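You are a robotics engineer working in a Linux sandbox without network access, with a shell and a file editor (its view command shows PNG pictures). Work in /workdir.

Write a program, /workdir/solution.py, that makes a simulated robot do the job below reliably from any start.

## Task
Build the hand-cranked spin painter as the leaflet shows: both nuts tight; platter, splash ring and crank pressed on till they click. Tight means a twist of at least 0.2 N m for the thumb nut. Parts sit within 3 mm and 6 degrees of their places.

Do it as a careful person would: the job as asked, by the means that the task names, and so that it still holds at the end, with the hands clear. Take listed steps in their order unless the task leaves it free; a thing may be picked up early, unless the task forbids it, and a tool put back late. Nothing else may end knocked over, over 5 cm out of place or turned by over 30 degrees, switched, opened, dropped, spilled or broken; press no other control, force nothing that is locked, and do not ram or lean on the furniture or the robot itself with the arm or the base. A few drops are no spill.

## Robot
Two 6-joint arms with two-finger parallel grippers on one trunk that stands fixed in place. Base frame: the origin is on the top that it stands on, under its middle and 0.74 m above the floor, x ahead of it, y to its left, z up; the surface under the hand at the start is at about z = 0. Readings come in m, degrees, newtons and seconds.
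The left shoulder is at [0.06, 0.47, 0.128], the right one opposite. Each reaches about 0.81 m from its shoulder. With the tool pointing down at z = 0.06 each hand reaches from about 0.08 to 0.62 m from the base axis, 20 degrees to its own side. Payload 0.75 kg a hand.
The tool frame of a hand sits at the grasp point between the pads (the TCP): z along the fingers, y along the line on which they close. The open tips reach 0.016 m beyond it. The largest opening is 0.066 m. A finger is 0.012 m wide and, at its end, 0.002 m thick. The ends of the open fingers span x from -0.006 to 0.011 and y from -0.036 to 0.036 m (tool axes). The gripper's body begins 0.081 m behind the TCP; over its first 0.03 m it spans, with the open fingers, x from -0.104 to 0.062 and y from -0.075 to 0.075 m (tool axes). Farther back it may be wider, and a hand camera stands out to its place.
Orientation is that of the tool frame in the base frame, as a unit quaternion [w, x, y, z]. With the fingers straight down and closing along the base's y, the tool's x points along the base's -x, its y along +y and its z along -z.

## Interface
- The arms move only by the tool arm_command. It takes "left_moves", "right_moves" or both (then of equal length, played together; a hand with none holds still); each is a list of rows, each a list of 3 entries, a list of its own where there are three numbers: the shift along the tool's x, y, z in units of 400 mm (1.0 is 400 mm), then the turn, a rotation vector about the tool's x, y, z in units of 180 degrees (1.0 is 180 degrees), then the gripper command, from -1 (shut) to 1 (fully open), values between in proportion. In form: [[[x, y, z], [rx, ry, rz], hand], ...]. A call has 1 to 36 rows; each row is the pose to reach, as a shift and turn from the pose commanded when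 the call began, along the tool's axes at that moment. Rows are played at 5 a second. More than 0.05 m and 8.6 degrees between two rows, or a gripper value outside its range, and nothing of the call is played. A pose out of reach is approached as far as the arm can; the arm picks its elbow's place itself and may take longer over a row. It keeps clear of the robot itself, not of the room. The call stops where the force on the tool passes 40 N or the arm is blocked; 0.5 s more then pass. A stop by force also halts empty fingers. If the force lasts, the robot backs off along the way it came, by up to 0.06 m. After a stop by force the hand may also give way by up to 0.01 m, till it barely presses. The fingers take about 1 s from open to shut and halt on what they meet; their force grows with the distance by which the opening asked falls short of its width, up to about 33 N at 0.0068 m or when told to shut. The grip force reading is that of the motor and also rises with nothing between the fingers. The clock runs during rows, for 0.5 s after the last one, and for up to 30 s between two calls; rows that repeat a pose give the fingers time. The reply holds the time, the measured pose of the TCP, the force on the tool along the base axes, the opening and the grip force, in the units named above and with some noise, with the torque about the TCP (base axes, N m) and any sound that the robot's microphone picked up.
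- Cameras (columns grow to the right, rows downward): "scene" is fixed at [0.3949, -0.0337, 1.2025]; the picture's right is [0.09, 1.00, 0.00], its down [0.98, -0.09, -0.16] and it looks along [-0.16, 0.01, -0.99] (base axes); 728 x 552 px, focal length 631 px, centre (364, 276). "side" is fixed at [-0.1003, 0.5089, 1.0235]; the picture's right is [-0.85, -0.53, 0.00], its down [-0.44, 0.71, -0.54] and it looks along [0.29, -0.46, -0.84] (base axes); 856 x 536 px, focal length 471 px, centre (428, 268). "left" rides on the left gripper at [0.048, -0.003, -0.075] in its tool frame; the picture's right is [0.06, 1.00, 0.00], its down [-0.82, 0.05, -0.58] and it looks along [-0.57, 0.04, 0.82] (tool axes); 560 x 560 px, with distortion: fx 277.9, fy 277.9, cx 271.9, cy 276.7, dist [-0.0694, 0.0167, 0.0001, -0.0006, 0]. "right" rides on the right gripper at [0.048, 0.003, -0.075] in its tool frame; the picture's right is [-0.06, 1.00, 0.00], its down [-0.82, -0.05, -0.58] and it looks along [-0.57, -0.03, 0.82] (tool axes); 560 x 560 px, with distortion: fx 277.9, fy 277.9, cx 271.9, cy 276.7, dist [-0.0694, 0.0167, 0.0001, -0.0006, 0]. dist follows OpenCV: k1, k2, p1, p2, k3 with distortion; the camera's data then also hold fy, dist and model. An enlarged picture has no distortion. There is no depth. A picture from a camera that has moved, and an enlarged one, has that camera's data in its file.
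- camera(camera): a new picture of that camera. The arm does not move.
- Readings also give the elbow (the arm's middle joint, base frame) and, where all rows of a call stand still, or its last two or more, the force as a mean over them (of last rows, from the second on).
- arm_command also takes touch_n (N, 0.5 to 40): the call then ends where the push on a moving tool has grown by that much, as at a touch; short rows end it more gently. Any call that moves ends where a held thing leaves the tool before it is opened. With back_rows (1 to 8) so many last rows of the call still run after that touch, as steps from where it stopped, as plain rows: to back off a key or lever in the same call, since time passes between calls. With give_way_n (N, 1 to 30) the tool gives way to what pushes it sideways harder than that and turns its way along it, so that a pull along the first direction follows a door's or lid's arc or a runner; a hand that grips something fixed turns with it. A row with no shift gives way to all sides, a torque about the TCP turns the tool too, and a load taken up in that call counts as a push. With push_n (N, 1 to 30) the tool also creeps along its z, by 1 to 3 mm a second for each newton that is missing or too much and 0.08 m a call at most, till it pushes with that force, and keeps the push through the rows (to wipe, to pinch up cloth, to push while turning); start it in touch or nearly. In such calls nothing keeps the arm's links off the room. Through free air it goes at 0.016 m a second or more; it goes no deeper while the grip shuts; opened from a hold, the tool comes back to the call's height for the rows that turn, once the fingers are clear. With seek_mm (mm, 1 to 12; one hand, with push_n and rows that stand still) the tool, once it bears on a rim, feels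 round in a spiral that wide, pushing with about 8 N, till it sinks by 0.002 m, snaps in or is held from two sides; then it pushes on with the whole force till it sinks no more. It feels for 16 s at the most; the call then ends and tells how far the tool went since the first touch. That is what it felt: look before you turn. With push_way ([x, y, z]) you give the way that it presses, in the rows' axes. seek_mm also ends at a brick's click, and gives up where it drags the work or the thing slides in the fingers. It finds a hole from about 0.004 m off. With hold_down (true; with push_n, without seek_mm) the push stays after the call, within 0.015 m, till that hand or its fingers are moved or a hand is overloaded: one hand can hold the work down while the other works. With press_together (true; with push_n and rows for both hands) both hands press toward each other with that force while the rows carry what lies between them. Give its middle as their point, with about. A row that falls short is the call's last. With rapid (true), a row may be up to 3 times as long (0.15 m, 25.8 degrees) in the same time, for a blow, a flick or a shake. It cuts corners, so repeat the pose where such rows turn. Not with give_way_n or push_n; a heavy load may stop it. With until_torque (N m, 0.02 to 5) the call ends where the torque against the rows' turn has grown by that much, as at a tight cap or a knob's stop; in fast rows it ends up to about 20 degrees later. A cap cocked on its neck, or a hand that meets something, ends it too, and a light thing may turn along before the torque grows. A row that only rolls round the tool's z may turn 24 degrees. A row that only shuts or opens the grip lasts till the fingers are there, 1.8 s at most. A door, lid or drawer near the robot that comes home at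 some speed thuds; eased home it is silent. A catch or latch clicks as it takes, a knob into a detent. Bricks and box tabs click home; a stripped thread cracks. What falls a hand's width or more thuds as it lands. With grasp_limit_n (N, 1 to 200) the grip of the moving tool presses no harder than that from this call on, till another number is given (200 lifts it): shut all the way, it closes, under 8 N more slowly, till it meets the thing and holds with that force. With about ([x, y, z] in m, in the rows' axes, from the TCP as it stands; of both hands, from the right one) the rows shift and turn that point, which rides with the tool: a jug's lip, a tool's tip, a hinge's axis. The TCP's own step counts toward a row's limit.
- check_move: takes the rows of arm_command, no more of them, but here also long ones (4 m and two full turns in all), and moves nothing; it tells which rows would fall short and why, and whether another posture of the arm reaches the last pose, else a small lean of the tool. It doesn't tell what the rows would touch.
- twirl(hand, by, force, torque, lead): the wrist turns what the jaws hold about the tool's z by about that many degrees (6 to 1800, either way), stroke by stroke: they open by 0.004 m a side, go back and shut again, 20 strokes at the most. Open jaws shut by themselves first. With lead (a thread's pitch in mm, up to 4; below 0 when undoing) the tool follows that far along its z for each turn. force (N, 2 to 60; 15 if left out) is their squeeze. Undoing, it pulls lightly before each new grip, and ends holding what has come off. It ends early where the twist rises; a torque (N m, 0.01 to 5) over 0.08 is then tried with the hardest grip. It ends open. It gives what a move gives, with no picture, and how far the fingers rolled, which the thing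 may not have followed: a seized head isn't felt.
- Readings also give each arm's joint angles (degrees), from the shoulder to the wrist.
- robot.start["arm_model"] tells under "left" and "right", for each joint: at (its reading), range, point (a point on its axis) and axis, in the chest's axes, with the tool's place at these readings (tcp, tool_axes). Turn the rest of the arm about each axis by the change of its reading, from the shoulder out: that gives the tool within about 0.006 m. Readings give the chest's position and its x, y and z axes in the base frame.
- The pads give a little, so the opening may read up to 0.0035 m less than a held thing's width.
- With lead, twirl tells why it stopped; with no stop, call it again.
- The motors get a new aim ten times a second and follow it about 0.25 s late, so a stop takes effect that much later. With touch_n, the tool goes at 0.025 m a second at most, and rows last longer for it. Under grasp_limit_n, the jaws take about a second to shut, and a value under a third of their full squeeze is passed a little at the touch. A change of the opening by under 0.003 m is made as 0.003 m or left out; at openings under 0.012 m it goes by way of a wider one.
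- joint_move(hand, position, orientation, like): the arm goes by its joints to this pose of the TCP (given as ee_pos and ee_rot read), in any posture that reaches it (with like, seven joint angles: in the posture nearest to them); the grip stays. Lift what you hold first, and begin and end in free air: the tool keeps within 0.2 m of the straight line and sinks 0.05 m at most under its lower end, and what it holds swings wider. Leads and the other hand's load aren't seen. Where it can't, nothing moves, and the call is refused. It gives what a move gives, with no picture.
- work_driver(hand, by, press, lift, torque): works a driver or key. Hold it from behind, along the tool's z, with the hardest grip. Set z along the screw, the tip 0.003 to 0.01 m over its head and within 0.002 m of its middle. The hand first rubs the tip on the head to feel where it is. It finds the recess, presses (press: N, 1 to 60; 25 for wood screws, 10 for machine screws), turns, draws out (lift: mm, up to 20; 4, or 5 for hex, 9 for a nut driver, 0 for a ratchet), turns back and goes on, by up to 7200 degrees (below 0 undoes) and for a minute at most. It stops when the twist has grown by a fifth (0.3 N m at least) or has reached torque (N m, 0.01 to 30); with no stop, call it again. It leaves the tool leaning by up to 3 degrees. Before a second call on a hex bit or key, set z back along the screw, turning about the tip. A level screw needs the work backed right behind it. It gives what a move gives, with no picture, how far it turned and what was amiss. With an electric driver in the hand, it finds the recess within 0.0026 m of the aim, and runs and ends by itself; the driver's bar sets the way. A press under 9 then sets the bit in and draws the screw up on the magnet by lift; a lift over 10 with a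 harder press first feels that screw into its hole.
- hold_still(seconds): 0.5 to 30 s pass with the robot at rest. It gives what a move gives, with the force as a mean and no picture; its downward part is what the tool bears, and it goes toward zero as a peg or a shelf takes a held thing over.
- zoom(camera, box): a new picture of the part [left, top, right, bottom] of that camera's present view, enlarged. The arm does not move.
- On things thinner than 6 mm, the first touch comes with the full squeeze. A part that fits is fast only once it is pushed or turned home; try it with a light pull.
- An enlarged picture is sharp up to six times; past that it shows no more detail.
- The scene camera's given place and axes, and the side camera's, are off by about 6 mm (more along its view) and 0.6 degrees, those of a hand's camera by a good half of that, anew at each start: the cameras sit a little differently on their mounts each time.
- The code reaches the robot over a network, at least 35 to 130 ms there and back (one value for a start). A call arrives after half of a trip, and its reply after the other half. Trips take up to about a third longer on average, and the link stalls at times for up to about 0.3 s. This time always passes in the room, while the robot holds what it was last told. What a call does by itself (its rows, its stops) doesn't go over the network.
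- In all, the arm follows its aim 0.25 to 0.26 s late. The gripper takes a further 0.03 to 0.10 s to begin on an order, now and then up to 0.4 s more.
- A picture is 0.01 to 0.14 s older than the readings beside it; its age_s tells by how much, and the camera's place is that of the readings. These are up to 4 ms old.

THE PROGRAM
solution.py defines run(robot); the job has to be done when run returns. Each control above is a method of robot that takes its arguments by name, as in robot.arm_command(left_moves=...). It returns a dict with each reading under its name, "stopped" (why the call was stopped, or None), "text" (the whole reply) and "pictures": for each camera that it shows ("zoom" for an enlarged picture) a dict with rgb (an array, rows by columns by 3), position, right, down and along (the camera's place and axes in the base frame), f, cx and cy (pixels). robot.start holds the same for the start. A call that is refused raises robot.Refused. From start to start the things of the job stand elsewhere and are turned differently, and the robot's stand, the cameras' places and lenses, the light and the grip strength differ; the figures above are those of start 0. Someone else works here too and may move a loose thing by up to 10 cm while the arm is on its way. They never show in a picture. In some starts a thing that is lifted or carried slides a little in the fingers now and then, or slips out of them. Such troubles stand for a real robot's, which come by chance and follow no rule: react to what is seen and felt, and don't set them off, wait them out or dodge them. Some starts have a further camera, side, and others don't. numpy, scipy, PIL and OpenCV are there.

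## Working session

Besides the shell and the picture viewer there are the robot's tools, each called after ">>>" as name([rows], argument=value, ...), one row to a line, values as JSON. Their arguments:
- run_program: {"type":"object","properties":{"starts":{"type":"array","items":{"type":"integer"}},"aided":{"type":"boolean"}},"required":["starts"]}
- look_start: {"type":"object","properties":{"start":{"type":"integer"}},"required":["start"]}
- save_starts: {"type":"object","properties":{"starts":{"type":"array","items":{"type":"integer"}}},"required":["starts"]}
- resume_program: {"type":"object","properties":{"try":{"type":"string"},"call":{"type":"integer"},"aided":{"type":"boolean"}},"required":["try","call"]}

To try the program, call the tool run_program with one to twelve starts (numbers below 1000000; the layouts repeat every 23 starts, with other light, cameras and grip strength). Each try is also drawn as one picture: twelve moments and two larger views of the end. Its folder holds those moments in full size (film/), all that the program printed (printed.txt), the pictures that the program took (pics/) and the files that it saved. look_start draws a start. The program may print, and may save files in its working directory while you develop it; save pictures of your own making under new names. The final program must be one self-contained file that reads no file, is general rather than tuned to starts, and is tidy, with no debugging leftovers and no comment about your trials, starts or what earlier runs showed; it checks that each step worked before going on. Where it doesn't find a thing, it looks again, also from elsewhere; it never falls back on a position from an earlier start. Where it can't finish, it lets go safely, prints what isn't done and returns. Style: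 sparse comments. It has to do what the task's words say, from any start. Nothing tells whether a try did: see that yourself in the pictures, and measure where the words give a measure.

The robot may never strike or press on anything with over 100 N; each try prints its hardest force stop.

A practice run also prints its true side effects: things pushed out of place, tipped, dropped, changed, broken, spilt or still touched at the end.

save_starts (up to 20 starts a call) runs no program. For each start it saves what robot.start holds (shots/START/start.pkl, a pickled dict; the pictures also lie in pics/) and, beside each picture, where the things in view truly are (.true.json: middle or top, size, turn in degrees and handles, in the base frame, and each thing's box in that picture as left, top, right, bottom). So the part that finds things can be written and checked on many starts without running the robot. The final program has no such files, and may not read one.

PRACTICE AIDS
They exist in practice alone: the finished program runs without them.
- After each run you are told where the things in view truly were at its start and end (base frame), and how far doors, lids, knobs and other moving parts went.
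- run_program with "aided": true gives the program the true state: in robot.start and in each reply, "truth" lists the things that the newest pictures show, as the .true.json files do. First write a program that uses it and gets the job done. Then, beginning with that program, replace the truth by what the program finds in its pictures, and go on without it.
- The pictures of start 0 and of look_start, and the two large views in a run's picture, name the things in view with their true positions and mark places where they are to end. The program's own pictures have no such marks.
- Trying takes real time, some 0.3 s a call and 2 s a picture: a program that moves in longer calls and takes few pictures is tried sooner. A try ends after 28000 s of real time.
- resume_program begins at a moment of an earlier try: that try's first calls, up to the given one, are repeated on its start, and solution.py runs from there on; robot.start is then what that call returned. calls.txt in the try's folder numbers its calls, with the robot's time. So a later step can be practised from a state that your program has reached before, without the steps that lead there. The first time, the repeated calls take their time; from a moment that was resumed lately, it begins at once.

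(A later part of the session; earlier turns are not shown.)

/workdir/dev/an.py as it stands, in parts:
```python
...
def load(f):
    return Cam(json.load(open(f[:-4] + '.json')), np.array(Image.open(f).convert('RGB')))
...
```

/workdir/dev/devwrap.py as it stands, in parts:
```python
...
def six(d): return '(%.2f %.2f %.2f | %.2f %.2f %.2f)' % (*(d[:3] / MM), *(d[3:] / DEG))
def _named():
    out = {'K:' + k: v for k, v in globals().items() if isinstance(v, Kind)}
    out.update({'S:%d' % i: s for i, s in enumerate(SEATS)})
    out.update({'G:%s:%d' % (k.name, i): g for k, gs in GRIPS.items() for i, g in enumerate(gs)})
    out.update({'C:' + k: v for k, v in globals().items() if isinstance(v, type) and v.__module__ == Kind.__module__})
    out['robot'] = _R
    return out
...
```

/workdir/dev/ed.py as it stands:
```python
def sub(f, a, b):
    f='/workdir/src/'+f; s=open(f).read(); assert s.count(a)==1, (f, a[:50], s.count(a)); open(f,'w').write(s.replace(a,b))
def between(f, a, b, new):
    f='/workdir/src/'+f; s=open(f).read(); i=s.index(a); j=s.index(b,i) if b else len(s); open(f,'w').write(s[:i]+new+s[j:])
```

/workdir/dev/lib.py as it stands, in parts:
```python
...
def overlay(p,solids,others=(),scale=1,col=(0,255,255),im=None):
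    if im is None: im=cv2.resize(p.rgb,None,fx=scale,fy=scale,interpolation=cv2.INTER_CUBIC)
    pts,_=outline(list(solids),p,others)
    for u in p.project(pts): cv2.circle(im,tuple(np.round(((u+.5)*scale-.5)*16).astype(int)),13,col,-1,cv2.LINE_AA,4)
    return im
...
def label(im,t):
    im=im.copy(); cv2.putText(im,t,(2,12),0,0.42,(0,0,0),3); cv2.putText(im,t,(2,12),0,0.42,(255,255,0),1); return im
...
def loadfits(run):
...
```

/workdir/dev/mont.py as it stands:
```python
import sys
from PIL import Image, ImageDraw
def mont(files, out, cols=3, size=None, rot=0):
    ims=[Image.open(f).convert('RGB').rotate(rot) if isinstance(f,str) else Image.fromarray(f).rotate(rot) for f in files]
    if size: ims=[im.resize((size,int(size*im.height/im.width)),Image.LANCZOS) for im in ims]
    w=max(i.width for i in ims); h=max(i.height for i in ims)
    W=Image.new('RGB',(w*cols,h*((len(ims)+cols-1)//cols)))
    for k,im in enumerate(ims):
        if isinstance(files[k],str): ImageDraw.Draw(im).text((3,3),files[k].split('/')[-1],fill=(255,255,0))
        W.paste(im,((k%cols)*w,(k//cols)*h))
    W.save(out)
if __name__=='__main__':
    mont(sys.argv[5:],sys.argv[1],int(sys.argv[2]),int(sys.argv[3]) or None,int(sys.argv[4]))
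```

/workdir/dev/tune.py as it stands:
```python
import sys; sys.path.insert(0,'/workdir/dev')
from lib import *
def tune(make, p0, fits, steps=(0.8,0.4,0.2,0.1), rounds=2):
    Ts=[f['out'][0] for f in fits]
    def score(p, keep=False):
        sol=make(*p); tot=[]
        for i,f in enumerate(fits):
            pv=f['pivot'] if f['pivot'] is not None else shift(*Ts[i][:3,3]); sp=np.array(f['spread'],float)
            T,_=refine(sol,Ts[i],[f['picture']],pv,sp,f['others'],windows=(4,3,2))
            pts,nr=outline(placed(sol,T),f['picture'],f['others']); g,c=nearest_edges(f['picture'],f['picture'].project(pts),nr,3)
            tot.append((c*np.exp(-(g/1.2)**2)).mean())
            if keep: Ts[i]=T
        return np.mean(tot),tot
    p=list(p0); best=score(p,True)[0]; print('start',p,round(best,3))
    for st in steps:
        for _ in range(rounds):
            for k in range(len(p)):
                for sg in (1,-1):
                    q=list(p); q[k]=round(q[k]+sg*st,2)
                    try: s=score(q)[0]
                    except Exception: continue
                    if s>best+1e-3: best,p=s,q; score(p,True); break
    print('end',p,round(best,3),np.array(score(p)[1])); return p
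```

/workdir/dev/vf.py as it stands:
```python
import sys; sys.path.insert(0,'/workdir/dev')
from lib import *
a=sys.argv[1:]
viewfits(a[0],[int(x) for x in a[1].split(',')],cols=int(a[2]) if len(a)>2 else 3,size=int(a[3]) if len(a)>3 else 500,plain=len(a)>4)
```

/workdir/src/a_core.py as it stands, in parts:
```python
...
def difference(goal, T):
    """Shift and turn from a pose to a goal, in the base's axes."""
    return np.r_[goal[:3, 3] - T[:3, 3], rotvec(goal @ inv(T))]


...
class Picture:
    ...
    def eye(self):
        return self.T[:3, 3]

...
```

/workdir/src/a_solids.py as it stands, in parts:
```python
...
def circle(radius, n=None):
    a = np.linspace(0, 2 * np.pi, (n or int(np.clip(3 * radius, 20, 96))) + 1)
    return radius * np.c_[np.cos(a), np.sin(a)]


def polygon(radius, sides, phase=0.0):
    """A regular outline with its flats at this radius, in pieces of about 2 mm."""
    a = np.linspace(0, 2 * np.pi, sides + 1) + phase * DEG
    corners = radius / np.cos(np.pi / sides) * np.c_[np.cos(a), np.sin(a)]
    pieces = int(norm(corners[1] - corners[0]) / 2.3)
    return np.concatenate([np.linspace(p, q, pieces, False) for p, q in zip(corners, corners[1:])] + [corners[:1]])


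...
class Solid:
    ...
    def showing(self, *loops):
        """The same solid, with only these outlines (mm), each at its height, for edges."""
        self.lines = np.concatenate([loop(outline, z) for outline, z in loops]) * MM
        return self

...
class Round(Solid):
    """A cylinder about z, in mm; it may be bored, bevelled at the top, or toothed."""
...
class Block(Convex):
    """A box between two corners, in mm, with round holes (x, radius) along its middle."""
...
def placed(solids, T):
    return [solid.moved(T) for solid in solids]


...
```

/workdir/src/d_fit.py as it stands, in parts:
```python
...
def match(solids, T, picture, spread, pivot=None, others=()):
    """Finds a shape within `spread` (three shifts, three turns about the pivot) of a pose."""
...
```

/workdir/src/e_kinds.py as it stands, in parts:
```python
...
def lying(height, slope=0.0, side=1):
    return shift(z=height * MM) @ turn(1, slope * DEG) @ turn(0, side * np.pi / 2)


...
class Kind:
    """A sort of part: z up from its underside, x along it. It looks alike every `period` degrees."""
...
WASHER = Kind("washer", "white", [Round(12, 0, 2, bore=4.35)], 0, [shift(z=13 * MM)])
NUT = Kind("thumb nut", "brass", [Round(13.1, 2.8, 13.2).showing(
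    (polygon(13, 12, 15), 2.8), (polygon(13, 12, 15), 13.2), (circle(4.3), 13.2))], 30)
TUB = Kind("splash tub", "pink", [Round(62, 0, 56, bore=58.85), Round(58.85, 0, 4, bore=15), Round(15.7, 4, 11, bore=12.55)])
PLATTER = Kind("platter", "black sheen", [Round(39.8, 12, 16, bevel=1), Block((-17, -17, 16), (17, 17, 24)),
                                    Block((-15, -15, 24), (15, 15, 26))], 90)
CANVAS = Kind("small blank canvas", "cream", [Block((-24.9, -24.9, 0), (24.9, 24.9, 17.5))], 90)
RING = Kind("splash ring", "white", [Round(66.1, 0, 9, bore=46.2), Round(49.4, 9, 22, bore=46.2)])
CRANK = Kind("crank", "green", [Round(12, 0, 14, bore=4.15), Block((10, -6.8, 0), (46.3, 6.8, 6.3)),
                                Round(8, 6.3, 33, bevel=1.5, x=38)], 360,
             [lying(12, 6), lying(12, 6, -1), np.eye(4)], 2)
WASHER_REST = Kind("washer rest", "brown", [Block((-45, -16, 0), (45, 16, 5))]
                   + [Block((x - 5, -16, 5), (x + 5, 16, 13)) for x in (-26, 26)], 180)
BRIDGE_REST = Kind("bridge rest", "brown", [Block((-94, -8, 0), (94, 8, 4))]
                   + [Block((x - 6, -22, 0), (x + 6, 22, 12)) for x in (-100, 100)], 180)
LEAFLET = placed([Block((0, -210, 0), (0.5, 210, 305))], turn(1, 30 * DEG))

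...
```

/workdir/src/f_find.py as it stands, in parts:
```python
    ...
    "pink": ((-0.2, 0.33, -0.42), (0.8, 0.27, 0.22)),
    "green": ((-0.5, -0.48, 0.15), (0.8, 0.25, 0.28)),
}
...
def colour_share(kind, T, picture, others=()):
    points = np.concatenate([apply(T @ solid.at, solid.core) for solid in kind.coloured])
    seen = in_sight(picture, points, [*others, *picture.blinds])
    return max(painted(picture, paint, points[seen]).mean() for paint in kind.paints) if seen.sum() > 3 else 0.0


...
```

View /workdir/start0/pics/000_scene.png

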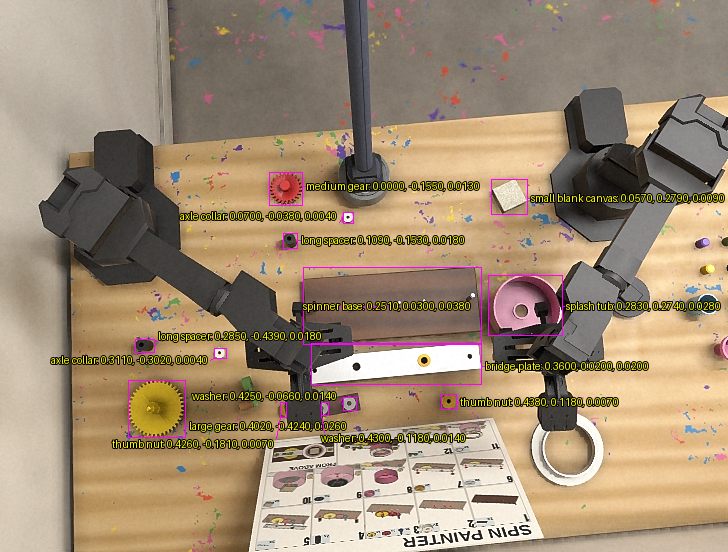

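```bash
cd /workdir/dev; nproc; free -g | head -2; cat >> lib.py <<'E'
class Knob(Round): pass
E
sed -i 's/^def _named():/def _named():/' devwrap.py; grep -n "Knob" *.py | head; for w in platter ring nut canvas crank; do (timeout 500 python u1.py $w > /tmp/u_$w.txt 2>&1 &) ; done; sleep 100; tail -n 4 /tmp/u_*.txt
```

```text
2
               total        used        free      shared  buff/cache   available
Mem:               3           0           3           0           0           3
lib.py:89:class Knob(Round): pass
==> /tmp/u_canvas.txt <==
start [24.9, 17.5] 0.562
end [24.9, 17.4] 0.652 [0.63 0.61 0.73 0.62]

==> /tmp/u_crank.txt <==
start [12, 14, 4.15, 46.3, 6.8, 6.3, 8, 33, 1.5, 38] 0.432
end [11.9, 13.9, 4.15, 45.6, 6.2, 7.1, 8, 33.4, 1.9, 38] 0.516 [0.52]

==> /tmp/u_nut.txt <==
23
start [13, 2.8, 13.2, 4.3] 0.507
end [13, 4.3, 13.3, 4.3] 0.702 [0.62 0.71 0.54 0.73 0.69 0.69 0.64 0.71 0.86 0.75 0.74 0.74]

==> /tmp/u_platter.txt <==
start [39.5, 12, 16, 17, 24, 15, 26] 0.312
end [38.7, 14.6, 15.6, 16.6, 24.4, 15.4, 26.2] 0.581 [0.57 0.61 0.52 0.68 0.52]

==> /tmp/u_ring.txt <==
start [66.1, 0, 9, 49.4, 46.2, 6, 22] 0.428
end [66.1, 4.0, 9.2, 49.4, 46.2, 6.2, 22.4] 0.571 [0.8  0.39 0.34 0.75]
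```

```bash
cd /workdir/dev; python vf.py 025_start1 141,143,145,155,157,159,160,152 4 380 plain; grep -n "seat 14" -A400 ../runs/025_start1/dbg.txt | grep -v "approach\|carry" | cut -c1-200 | head -90
```

```text
820: 934 ==== seat 14 platter real 2718 clock 1218.4
821- 934 plan platter [407.2 460.8 0.0 | 71.7 tilt 0.0] direct left 0.0 0.0 0.0 [ -0.   9. 118.  -3.  52.  15.] [-57.  13.  96.  -3.  70.  29.] 0.0
822- 936       fit 139 track pic 162 (-0.32 0.37 0.00 | 0.00 0.00 0.07) 0.67
823- 937       fit 140 sight pic 163 (0.03 0.04 0.00 | 0.00 0.00 -2.67) 0.52
824- 939       fit 141 inspect pic 164 (1.93 -0.47 0.00 | 0.00 0.00 -0.59) 0.43
825- 939 inspect platter [409.1 460.3 0.0 | 71.1 tilt 0.0] 0.43
832- 946 grasp width 0.032 0.034 33.4
833- 948       fit 142 feel pic 165 (0.05 -0.62 -0.33 | 0.42 0.72 1.53) 0.49
834- 948 feel platter (-0.25 -0.57 0.33 | -0.14 0.79 -1.54) 0.49 width 0.032
836- 950       fit 143 feel pic 166 (-0.03 0.03 -0.07 | 0.20 -0.14 -0.76) 0.47
837- 950 feel platter (0.04 -0.03 0.07 | -0.10 0.20 0.77) 0.47 width 0.032
849- 963    lower [0.02 0.69 8.9 ] [ 2.4 -3.6  0.2]
850- 964    lower [-0.14 -0.27  7.02] [ 1.5 -1.1  1.7]
851- 965    lower [-0.02 -0.37  4.4 ] [ 1.5 -1.5  1.8]
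852- 966    lower [-0.27  0.1   1.84] [ 1.  -0.4  2.5]
853- 967    lower [-0.38 -0.1   0.77] [0.2 0.2 2.5]
854- 968    lower [-0.63 -0.03  0.25] [ 0.9 -1.   5.8]
855- 968 entered 0.25302263344917364 (-0.63 -0.03 0.25 | -0.34 0.14 -1.39)
856- 969    press 6 (-0.68 0.27 -0.13 | 0.00 -0.17 -0.32) [-0.3 -1.1  5.6] ['stopped', 'text', 'time', 'stops so far', 'pictures']
857- 970    press 10 (-0.86 0.24 -0.34 | -0.01 -0.17 -0.23) [ 0.2 -2.1 12.7] ['stopped', 'text', 'time', 'stops so far', 'pictures']
858- 971    press 14 (-0.93 0.22 -0.45 | -0.05 -0.10 -0.27) [ 0.5 -0.1 15.5] ['stopped', 'text', 'time', 'stops so far', 'pictures']
859- 972    press 18 (-1.04 0.24 -0.63 | -0.02 -0.08 -0.28) [ 0.6 -1.7 20.1] ['stopped', 'text', 'time', 'stops so far', 'pictures']
860- 973    press 22 (-1.11 0.39 -0.67 | -0.06 -0.11 -0.27) [ 0.4 -1.7 22.3] ['stopped', 'text', 'time', 'stops so far', 'pictures']
861- 974    [arm_command] heard: snap
862- 974    press 26 (-1.10 0.16 -1.49 | -0.10 -0.13 -0.28) [ 2.2 -3.8 26.4] ['stopped', 'text', 'time', 'heard', 'stops so far', 'pictures']
863- 975    press 30 (-1.11 0.07 -1.58 | -0.10 -0.12 -0.29) [ 2.5 -2.4 31.5] ['stopped', 'text', 'time', 'stops so far', 'pictures']
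864- 976    press 34 (-1.08 -0.08 -1.70 | -0.15 -0.15 -0.29) [ 2.2 -3.4 34.3] ['stopped', 'text', 'time', 'stops so far', 'pictures']
865- 977    press 37 (-1.18 -0.07 -1.79 | -0.13 -0.14 -0.30) [ 2.1 -2.6 34.9] ['stopped', 'text', 'time', 'stops so far', 'pictures']
866- 978    relieved (-1.20 0.08 -1.06 | -0.10 -0.12 -0.30) [-1.   1.9 -0.3]
867- 981       fit 144 track pic 167 (0.14 -0.13 0.00 | 0.00 0.00 0.11) 0.67
868- 982       fit 145 check pic 168 (0.02 -0.01 -0.36 | 0.36 -0.44 0.25) 0.43
869- 982 check platter (0.02 -0.01 -0.36 | 0.36 -0.44 0.25) 0.43
870- 982 ==== seat 15 small blank canvas real 2855 clock 1270.2
871- 982 plan small blank canvas [143.3 103.5 0.0 | 60.4 tilt 0.0] direct left 1.6 1.0 0.6 [-77.  14. 113.  -3.  51. 129.] [-57.  12.  96.  -3.  70.  29.] 0.1
872- 984       fit 146 track pic 169 (0.08 -0.05 0.00 | 0.00 0.00 -0.04) 0.64
873- 985       fit 147 sight pic 170 (0.01 -0.07 0.00 | 0.00 0.00 -2.24) 0.46
874- 987       fit 148 inspect pic 171 (-0.00 -0.06 0.00 | 0.00 0.00 -0.10) 0.41
875- 987 inspect small blank canvas [143.3 103.4 0.0 | 60.3 tilt 0.0] 0.41
885- 998 grasp width 0.0497 0.0498 9.8
886-1000       fit 149 feel pic 172 (-0.44 1.15 -0.23 | -0.10 0.10 -0.01) 0.66
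887-1000 feel small blank canvas (-0.96 -0.77 0.26 | -0.14 -0.04 0.01) 0.66 width 0.0497
889-1002       fit 150 feel pic 173 (-0.05 0.08 0.08 | 0.21 0.21 0.00) 0.79
890-1002 feel small blank canvas (0.08 -0.05 -0.08 | 0.22 0.20 -0.00) 0.79 width 0.0497
899-1012    lower [-0.33 -0.06  4.23] [ 2.5 -2.9  1.3]
900-1013    lower [-0.9  -0.77  2.58] [ 1.6 -2.6  6.5]
901-1014 wiggled (-1.09 1.04 -0.97 | 0.77 -0.50 179.62) [ 1.  -2.6  0.4]
902-1014 entered -0.9713617330607272 (-1.09 1.04 4.03 | 0.32 0.49 0.56)
903-1015    lower [-0.04 -0.34  2.55] [-0.8  0.8  2.4]
904-1016    lower [ 0.   -0.45  0.58] [-2.8  3.  -0.8]
905-1016 lowered 0.5827335228778263 (0.00 -0.45 1.58 | 0.19 0.40 0.47)
906-1019       fit 151 track pic 174 (-0.24 0.17 0.00 | 0.00 0.00 0.09) 0.69
907-1020       fit 152 check pic 175 (0.37 -0.80 -2.18 | 0.02 0.01 0.65) 0.60
908-1020 check small blank canvas (0.37 -0.80 -2.18 | 0.02 0.01 0.65) 0.60
909-1020 ==== seat 16 splash ring real 2916 clock 1313.8
910-1020 plan splash ring [447.5 294.7 0.0 | 0.0 tilt 0.0] direct left 1.2 0.0 1.2 [-30.  22. 100.  -3.  57.  -3.] [-60.  19.  82.  -3.  78. -64.] 0.1
911-1022       fit 153 track pic 176 (-0.00 -0.05 0.00 | 0.00 0.00 -0.04) 0.72
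912-1023       fit 154 sight pic 177 (-0.11 -0.09 0.00 | 0.00 0.00 -0.00) 0.83
913-1025       fit 155 inspect pic 178 (0.82 -0.17 0.00 | 0.00 0.00 0.00) 0.61
914-1025 inspect splash ring [448.3 294.5 0.0 | 0.0 tilt 0.0] 0.61
921-1032 grasp width 0.0018 0.0032 33.3
922-1034       fit 156 feel pic 179 (0.12 -1.29 -0.50 | -1.07 0.04 0.03) 0.53
923-1034 feel splash ring (-0.77 -1.05 0.49 | 0.94 -0.51 -0.00) 0.53 width 0.0018
925-1036       fit 157 feel pic 180 (0.08 -0.06 -0.09 | -0.09 0.22 -0.00) 0.55
926-1036 feel splash ring (-0.08 -0.06 0.09 | 0.09 0.22 0.00) 0.55 width 0.0018
933-1042    lower [-0.08 -0.57  5.95] [ 0.7 -2.7  1.7]
934-1043    lower [ 1.68 -0.47  3.68] [ 4.  -4.6  6.3]
935-1043 entered 3.680364183590315 (1.68 -0.47 3.68 | -1.02 -0.69 -0.10)
936-1044    press 6 (1.89 -0.09 3.82 | -0.45 -0.26 0.03) [-2.   5.4  5.6] ['stopped', 'text', 'time', 'stops so far', 'pictures']
937-1045    press 10 (1.97 -0.26 3.77 | -0.39 -0.23 0.03) [-0.9  2.2 10.5] ['stopped', 'text', 'time', 'stops so far', 'pictures']
938-1046    press 14 (2.06 -0.58 3.51 | -0.44 -0.12 0.11) [-1.6  3.7 12.9] ['stopped', 'text', 'time', 'stops so far', 'pictures']
939-1047    press 18 (0.69 -1.69 2.79 | -0.53 0.29 0.16) [-3.6  4.2 16. ] ['stopped', 'text', 'time', 'stops so far', 'pictures']
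940-1048    press 22 (0.90 -2.39 0.32 | -0.30 0.16 -0.03) [-1.   2.5 18.7] ['stopped', 'text', 'time', 'stops so far', 'pictures']
941-1049    press 26 (0.90 -2.61 0.25 | -0.37 0.22 0.02) [ 0.   2.4 29.1] ['stopped', 'text', 'time', 'stops so far', 'pictures']
942-1050    press 30 (1.01 -2.85 0.10 | -0.43 0.19 0.02) [-1.7  5.9 30.2] ['stopped', 'text', 'time', 'stops so far', 'pictures']
943-1051    press 34 (1.03 -2.90 0.04 | -0.49 0.20 0.05) [-3.3  6.9 32. ] ['stopped', 'text', 'time', 'stops so far', 'pictures']
944-1052    press 37 (1.12 -3.09 0.01 | -0.52 0.18 0.04) [-0.4  3.7 37.5] ['stopped', 'text', 'time', 'stops so far', 'pictures']
945-1053    relieved (0.99 -2.35 0.89 | -0.44 0.21 0.07) [-1.7  3.   0. ]
946-1056       fit 158 track pic 181 (0.06 0.09 0.00 | 0.00 0.00 -0.03) 0.65
947-1057       fit 159 check pic 182 (0.03 -2.11 2.21 | 1.58 -2.71 0.03) 0.52
948-1057 check splash ring (0.03 -2.11 2.21 | 1.58 -2.71 0.03) 0.52
949-1057 ==== seat 17 crank real 3038 clock 1355.5
950-1057 plan crank [490.1 -322.4 12.0 | 164.9 tilt 90.0] relay [350.0 -225.0 0.0 | 180.0 tilt 0.0] right 22.2 15.0 7.2 [ 38.  52.  62. -30. 106. 153.] [ 22.   4. 137.  65.  41.  65.] 4.6
951-1060       fit 160 inspect pic 183 (0.20 0.05 0.00 | -0.00 -0.00 0.66) 0.56
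952-1060 inspect crank [490.3 -322.3 12.0 | 165.6 tilt 90.0] 0.32
953-1060 Traceback (most recent call last):
954-  File "solution.py", line 1762, in run
955-    ws.fit(SEATS[k])
956-    ~~~~~~^^^^^^^^^^
957-  File "solution.py", line 1672, in fit
958-    self.take(plan)
```

View /workdir/v/f.png

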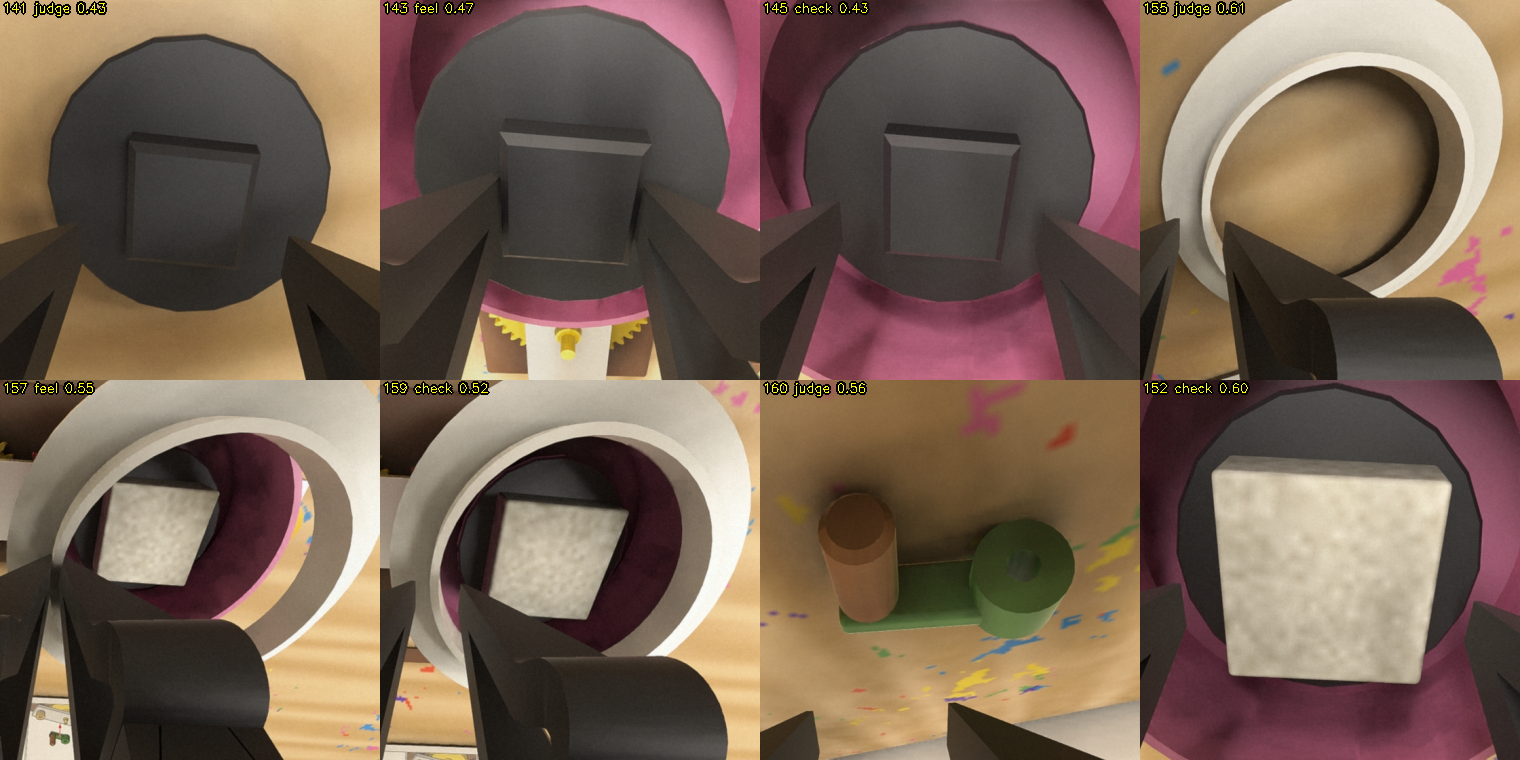

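```bash
cd /workdir/dev; cat > /tmp/e.py <<'E'
from ed import *
between('e_kinds.py','NUT = Kind(','TUB = Kind','''NUT = Kind("thumb nut", "brass", [Round(13.1, 2.8, 13.3).showing(
    (polygon(13, 12, 15), 4.3), (polygon(13, 12, 15), 13.3), (circle(4.3), 13.3))], 30)
''')
between('e_kinds.py','PLATTER = Kind(','WASHER_REST','''PLATTER = Kind("platter", "black sheen", [
    Round(38.7, 12, 15.6).showing((polygon(38.7, 20), 14.6), (polygon(38.7, 20), 15.6)),
    Block((-16.6, -16.6, 15.6), (16.6, 16.6, 24.4)).showing(
        (polygon(16.6, 4, 45), 15.6), (polygon(16.6, 4, 45), 24.4), (polygon(15.4, 4, 45), 26.2))], 90)
CANVAS = Kind("small blank canvas", "cream", [Block((-24.9, -24.9, 0), (24.9, 24.9, 17.4))], 90)
RING = Kind("splash ring", "white", [
    Round(66.1, 0, 9.2, bore=46.2).showing((circle(66.1), 9.2), (circle(46.2), 6.2)),
    Round(49.4, 9.2, 22.4, bore=46.2).showing((circle(49.4), 22.4), (circle(46.2), 22.4))])
CRANK = Kind("crank", "green", [Round(12, 0, 14, bore=4.15), Block((10, -6.3, 0), (45.8, 6.3, 7)),
                                Round(8, 7, 33.4, bevel=1.8, x=38)], 360,
             [lying(12, 6), lying(12, 6, -1), np.eye(4)], 2)
''')
sub('f_find.py','((-0.5, -0.48, 0.15), (0.8, 0.25, 0.28))','((-0.6, -0.42, 0.15), (0.9, 0.28, 0.28))')
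E
python - < /tmp/e.py; cat > u2.py <<'E'
from lib import *
A=loadfits('025_start1'); ims=[]
for i,k in ((155,RING),(156,RING),(157,RING),(159,RING),(141,PLATTER),(160,CRANK)):
    f=A[i]; p=f['picture']; T,s=match(k.solids,f['T'],p,f['spread'],f['pivot'],f['others'])
    print(i,six(difference(T,f['T'])),s,colour_share(k,T,p))
    ims.append(label(overlay(p,placed(k.solids,T),f['others'],520/p.rgb.shape[1]),'%d %.2f'%(i,s)))
mont(ims,'/workdir/v/f.png',3)
E
python u2.py; python - <<'E'
import json,glob
for f in sorted(glob.glob('/workdir/shots/*/pics/*scene.true.json')):
    t=json.load(open(f)); t=t if isinstance(t,list) else t.get('things',t)
    b=[x for x in t if 'base' in x['name']]
    print(f.split('/')[3], [(x['centre'],x['yaw']) for x in b])
E
```

```text
155 (0.77 -0.26 0.00 | 0.00 0.00 0.00) 0.8478787761343999 0.8
156 (0.19 -1.02 0.86 | 0.42 -0.49 -0.02) 0.7746747134983899 0.76
157 (-0.09 0.17 1.32 | 1.38 0.48 0.00) 0.7383786699602581 0.96
159 (-0.10 -1.94 3.78 | 3.03 -2.39 -0.02) 0.7917240684514455 0.9696969696969697
141 (2.03 -0.58 0.00 | 0.00 0.00 -2.38) 0.6749225822396492 1.0
160 (0.20 0.08 0.00 | -0.00 -0.00 0.70) 0.6112106313906398 0.7708333333333334
0 [([0.251, 0.03, 0.038], -91.0)]
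1 [([0.304, 0.041, 0.038], -91.0)]
10 [([0.189, 0.01, 0.038], -92.0)]
11 [([0.293, 0.002, 0.038], -85.0)]
2 [([0.297, 0.025, 0.038], -89.0)]
3 [([0.286, -0.021, 0.038], -86.0)]
4 [([0.274, 0.019, 0.038], -88.0)]
5 [([0.297, -0.089, 0.038], -89.0)]
6 [([0.282, 0.009, 0.038], -92.0)]
7 [([0.263, -0.184, 0.038], -85.0)]
8 [([0.301, -0.001, 0.038], -88.0)]
9 [([0.298, -0.055, 0.038], -93.0)]
```

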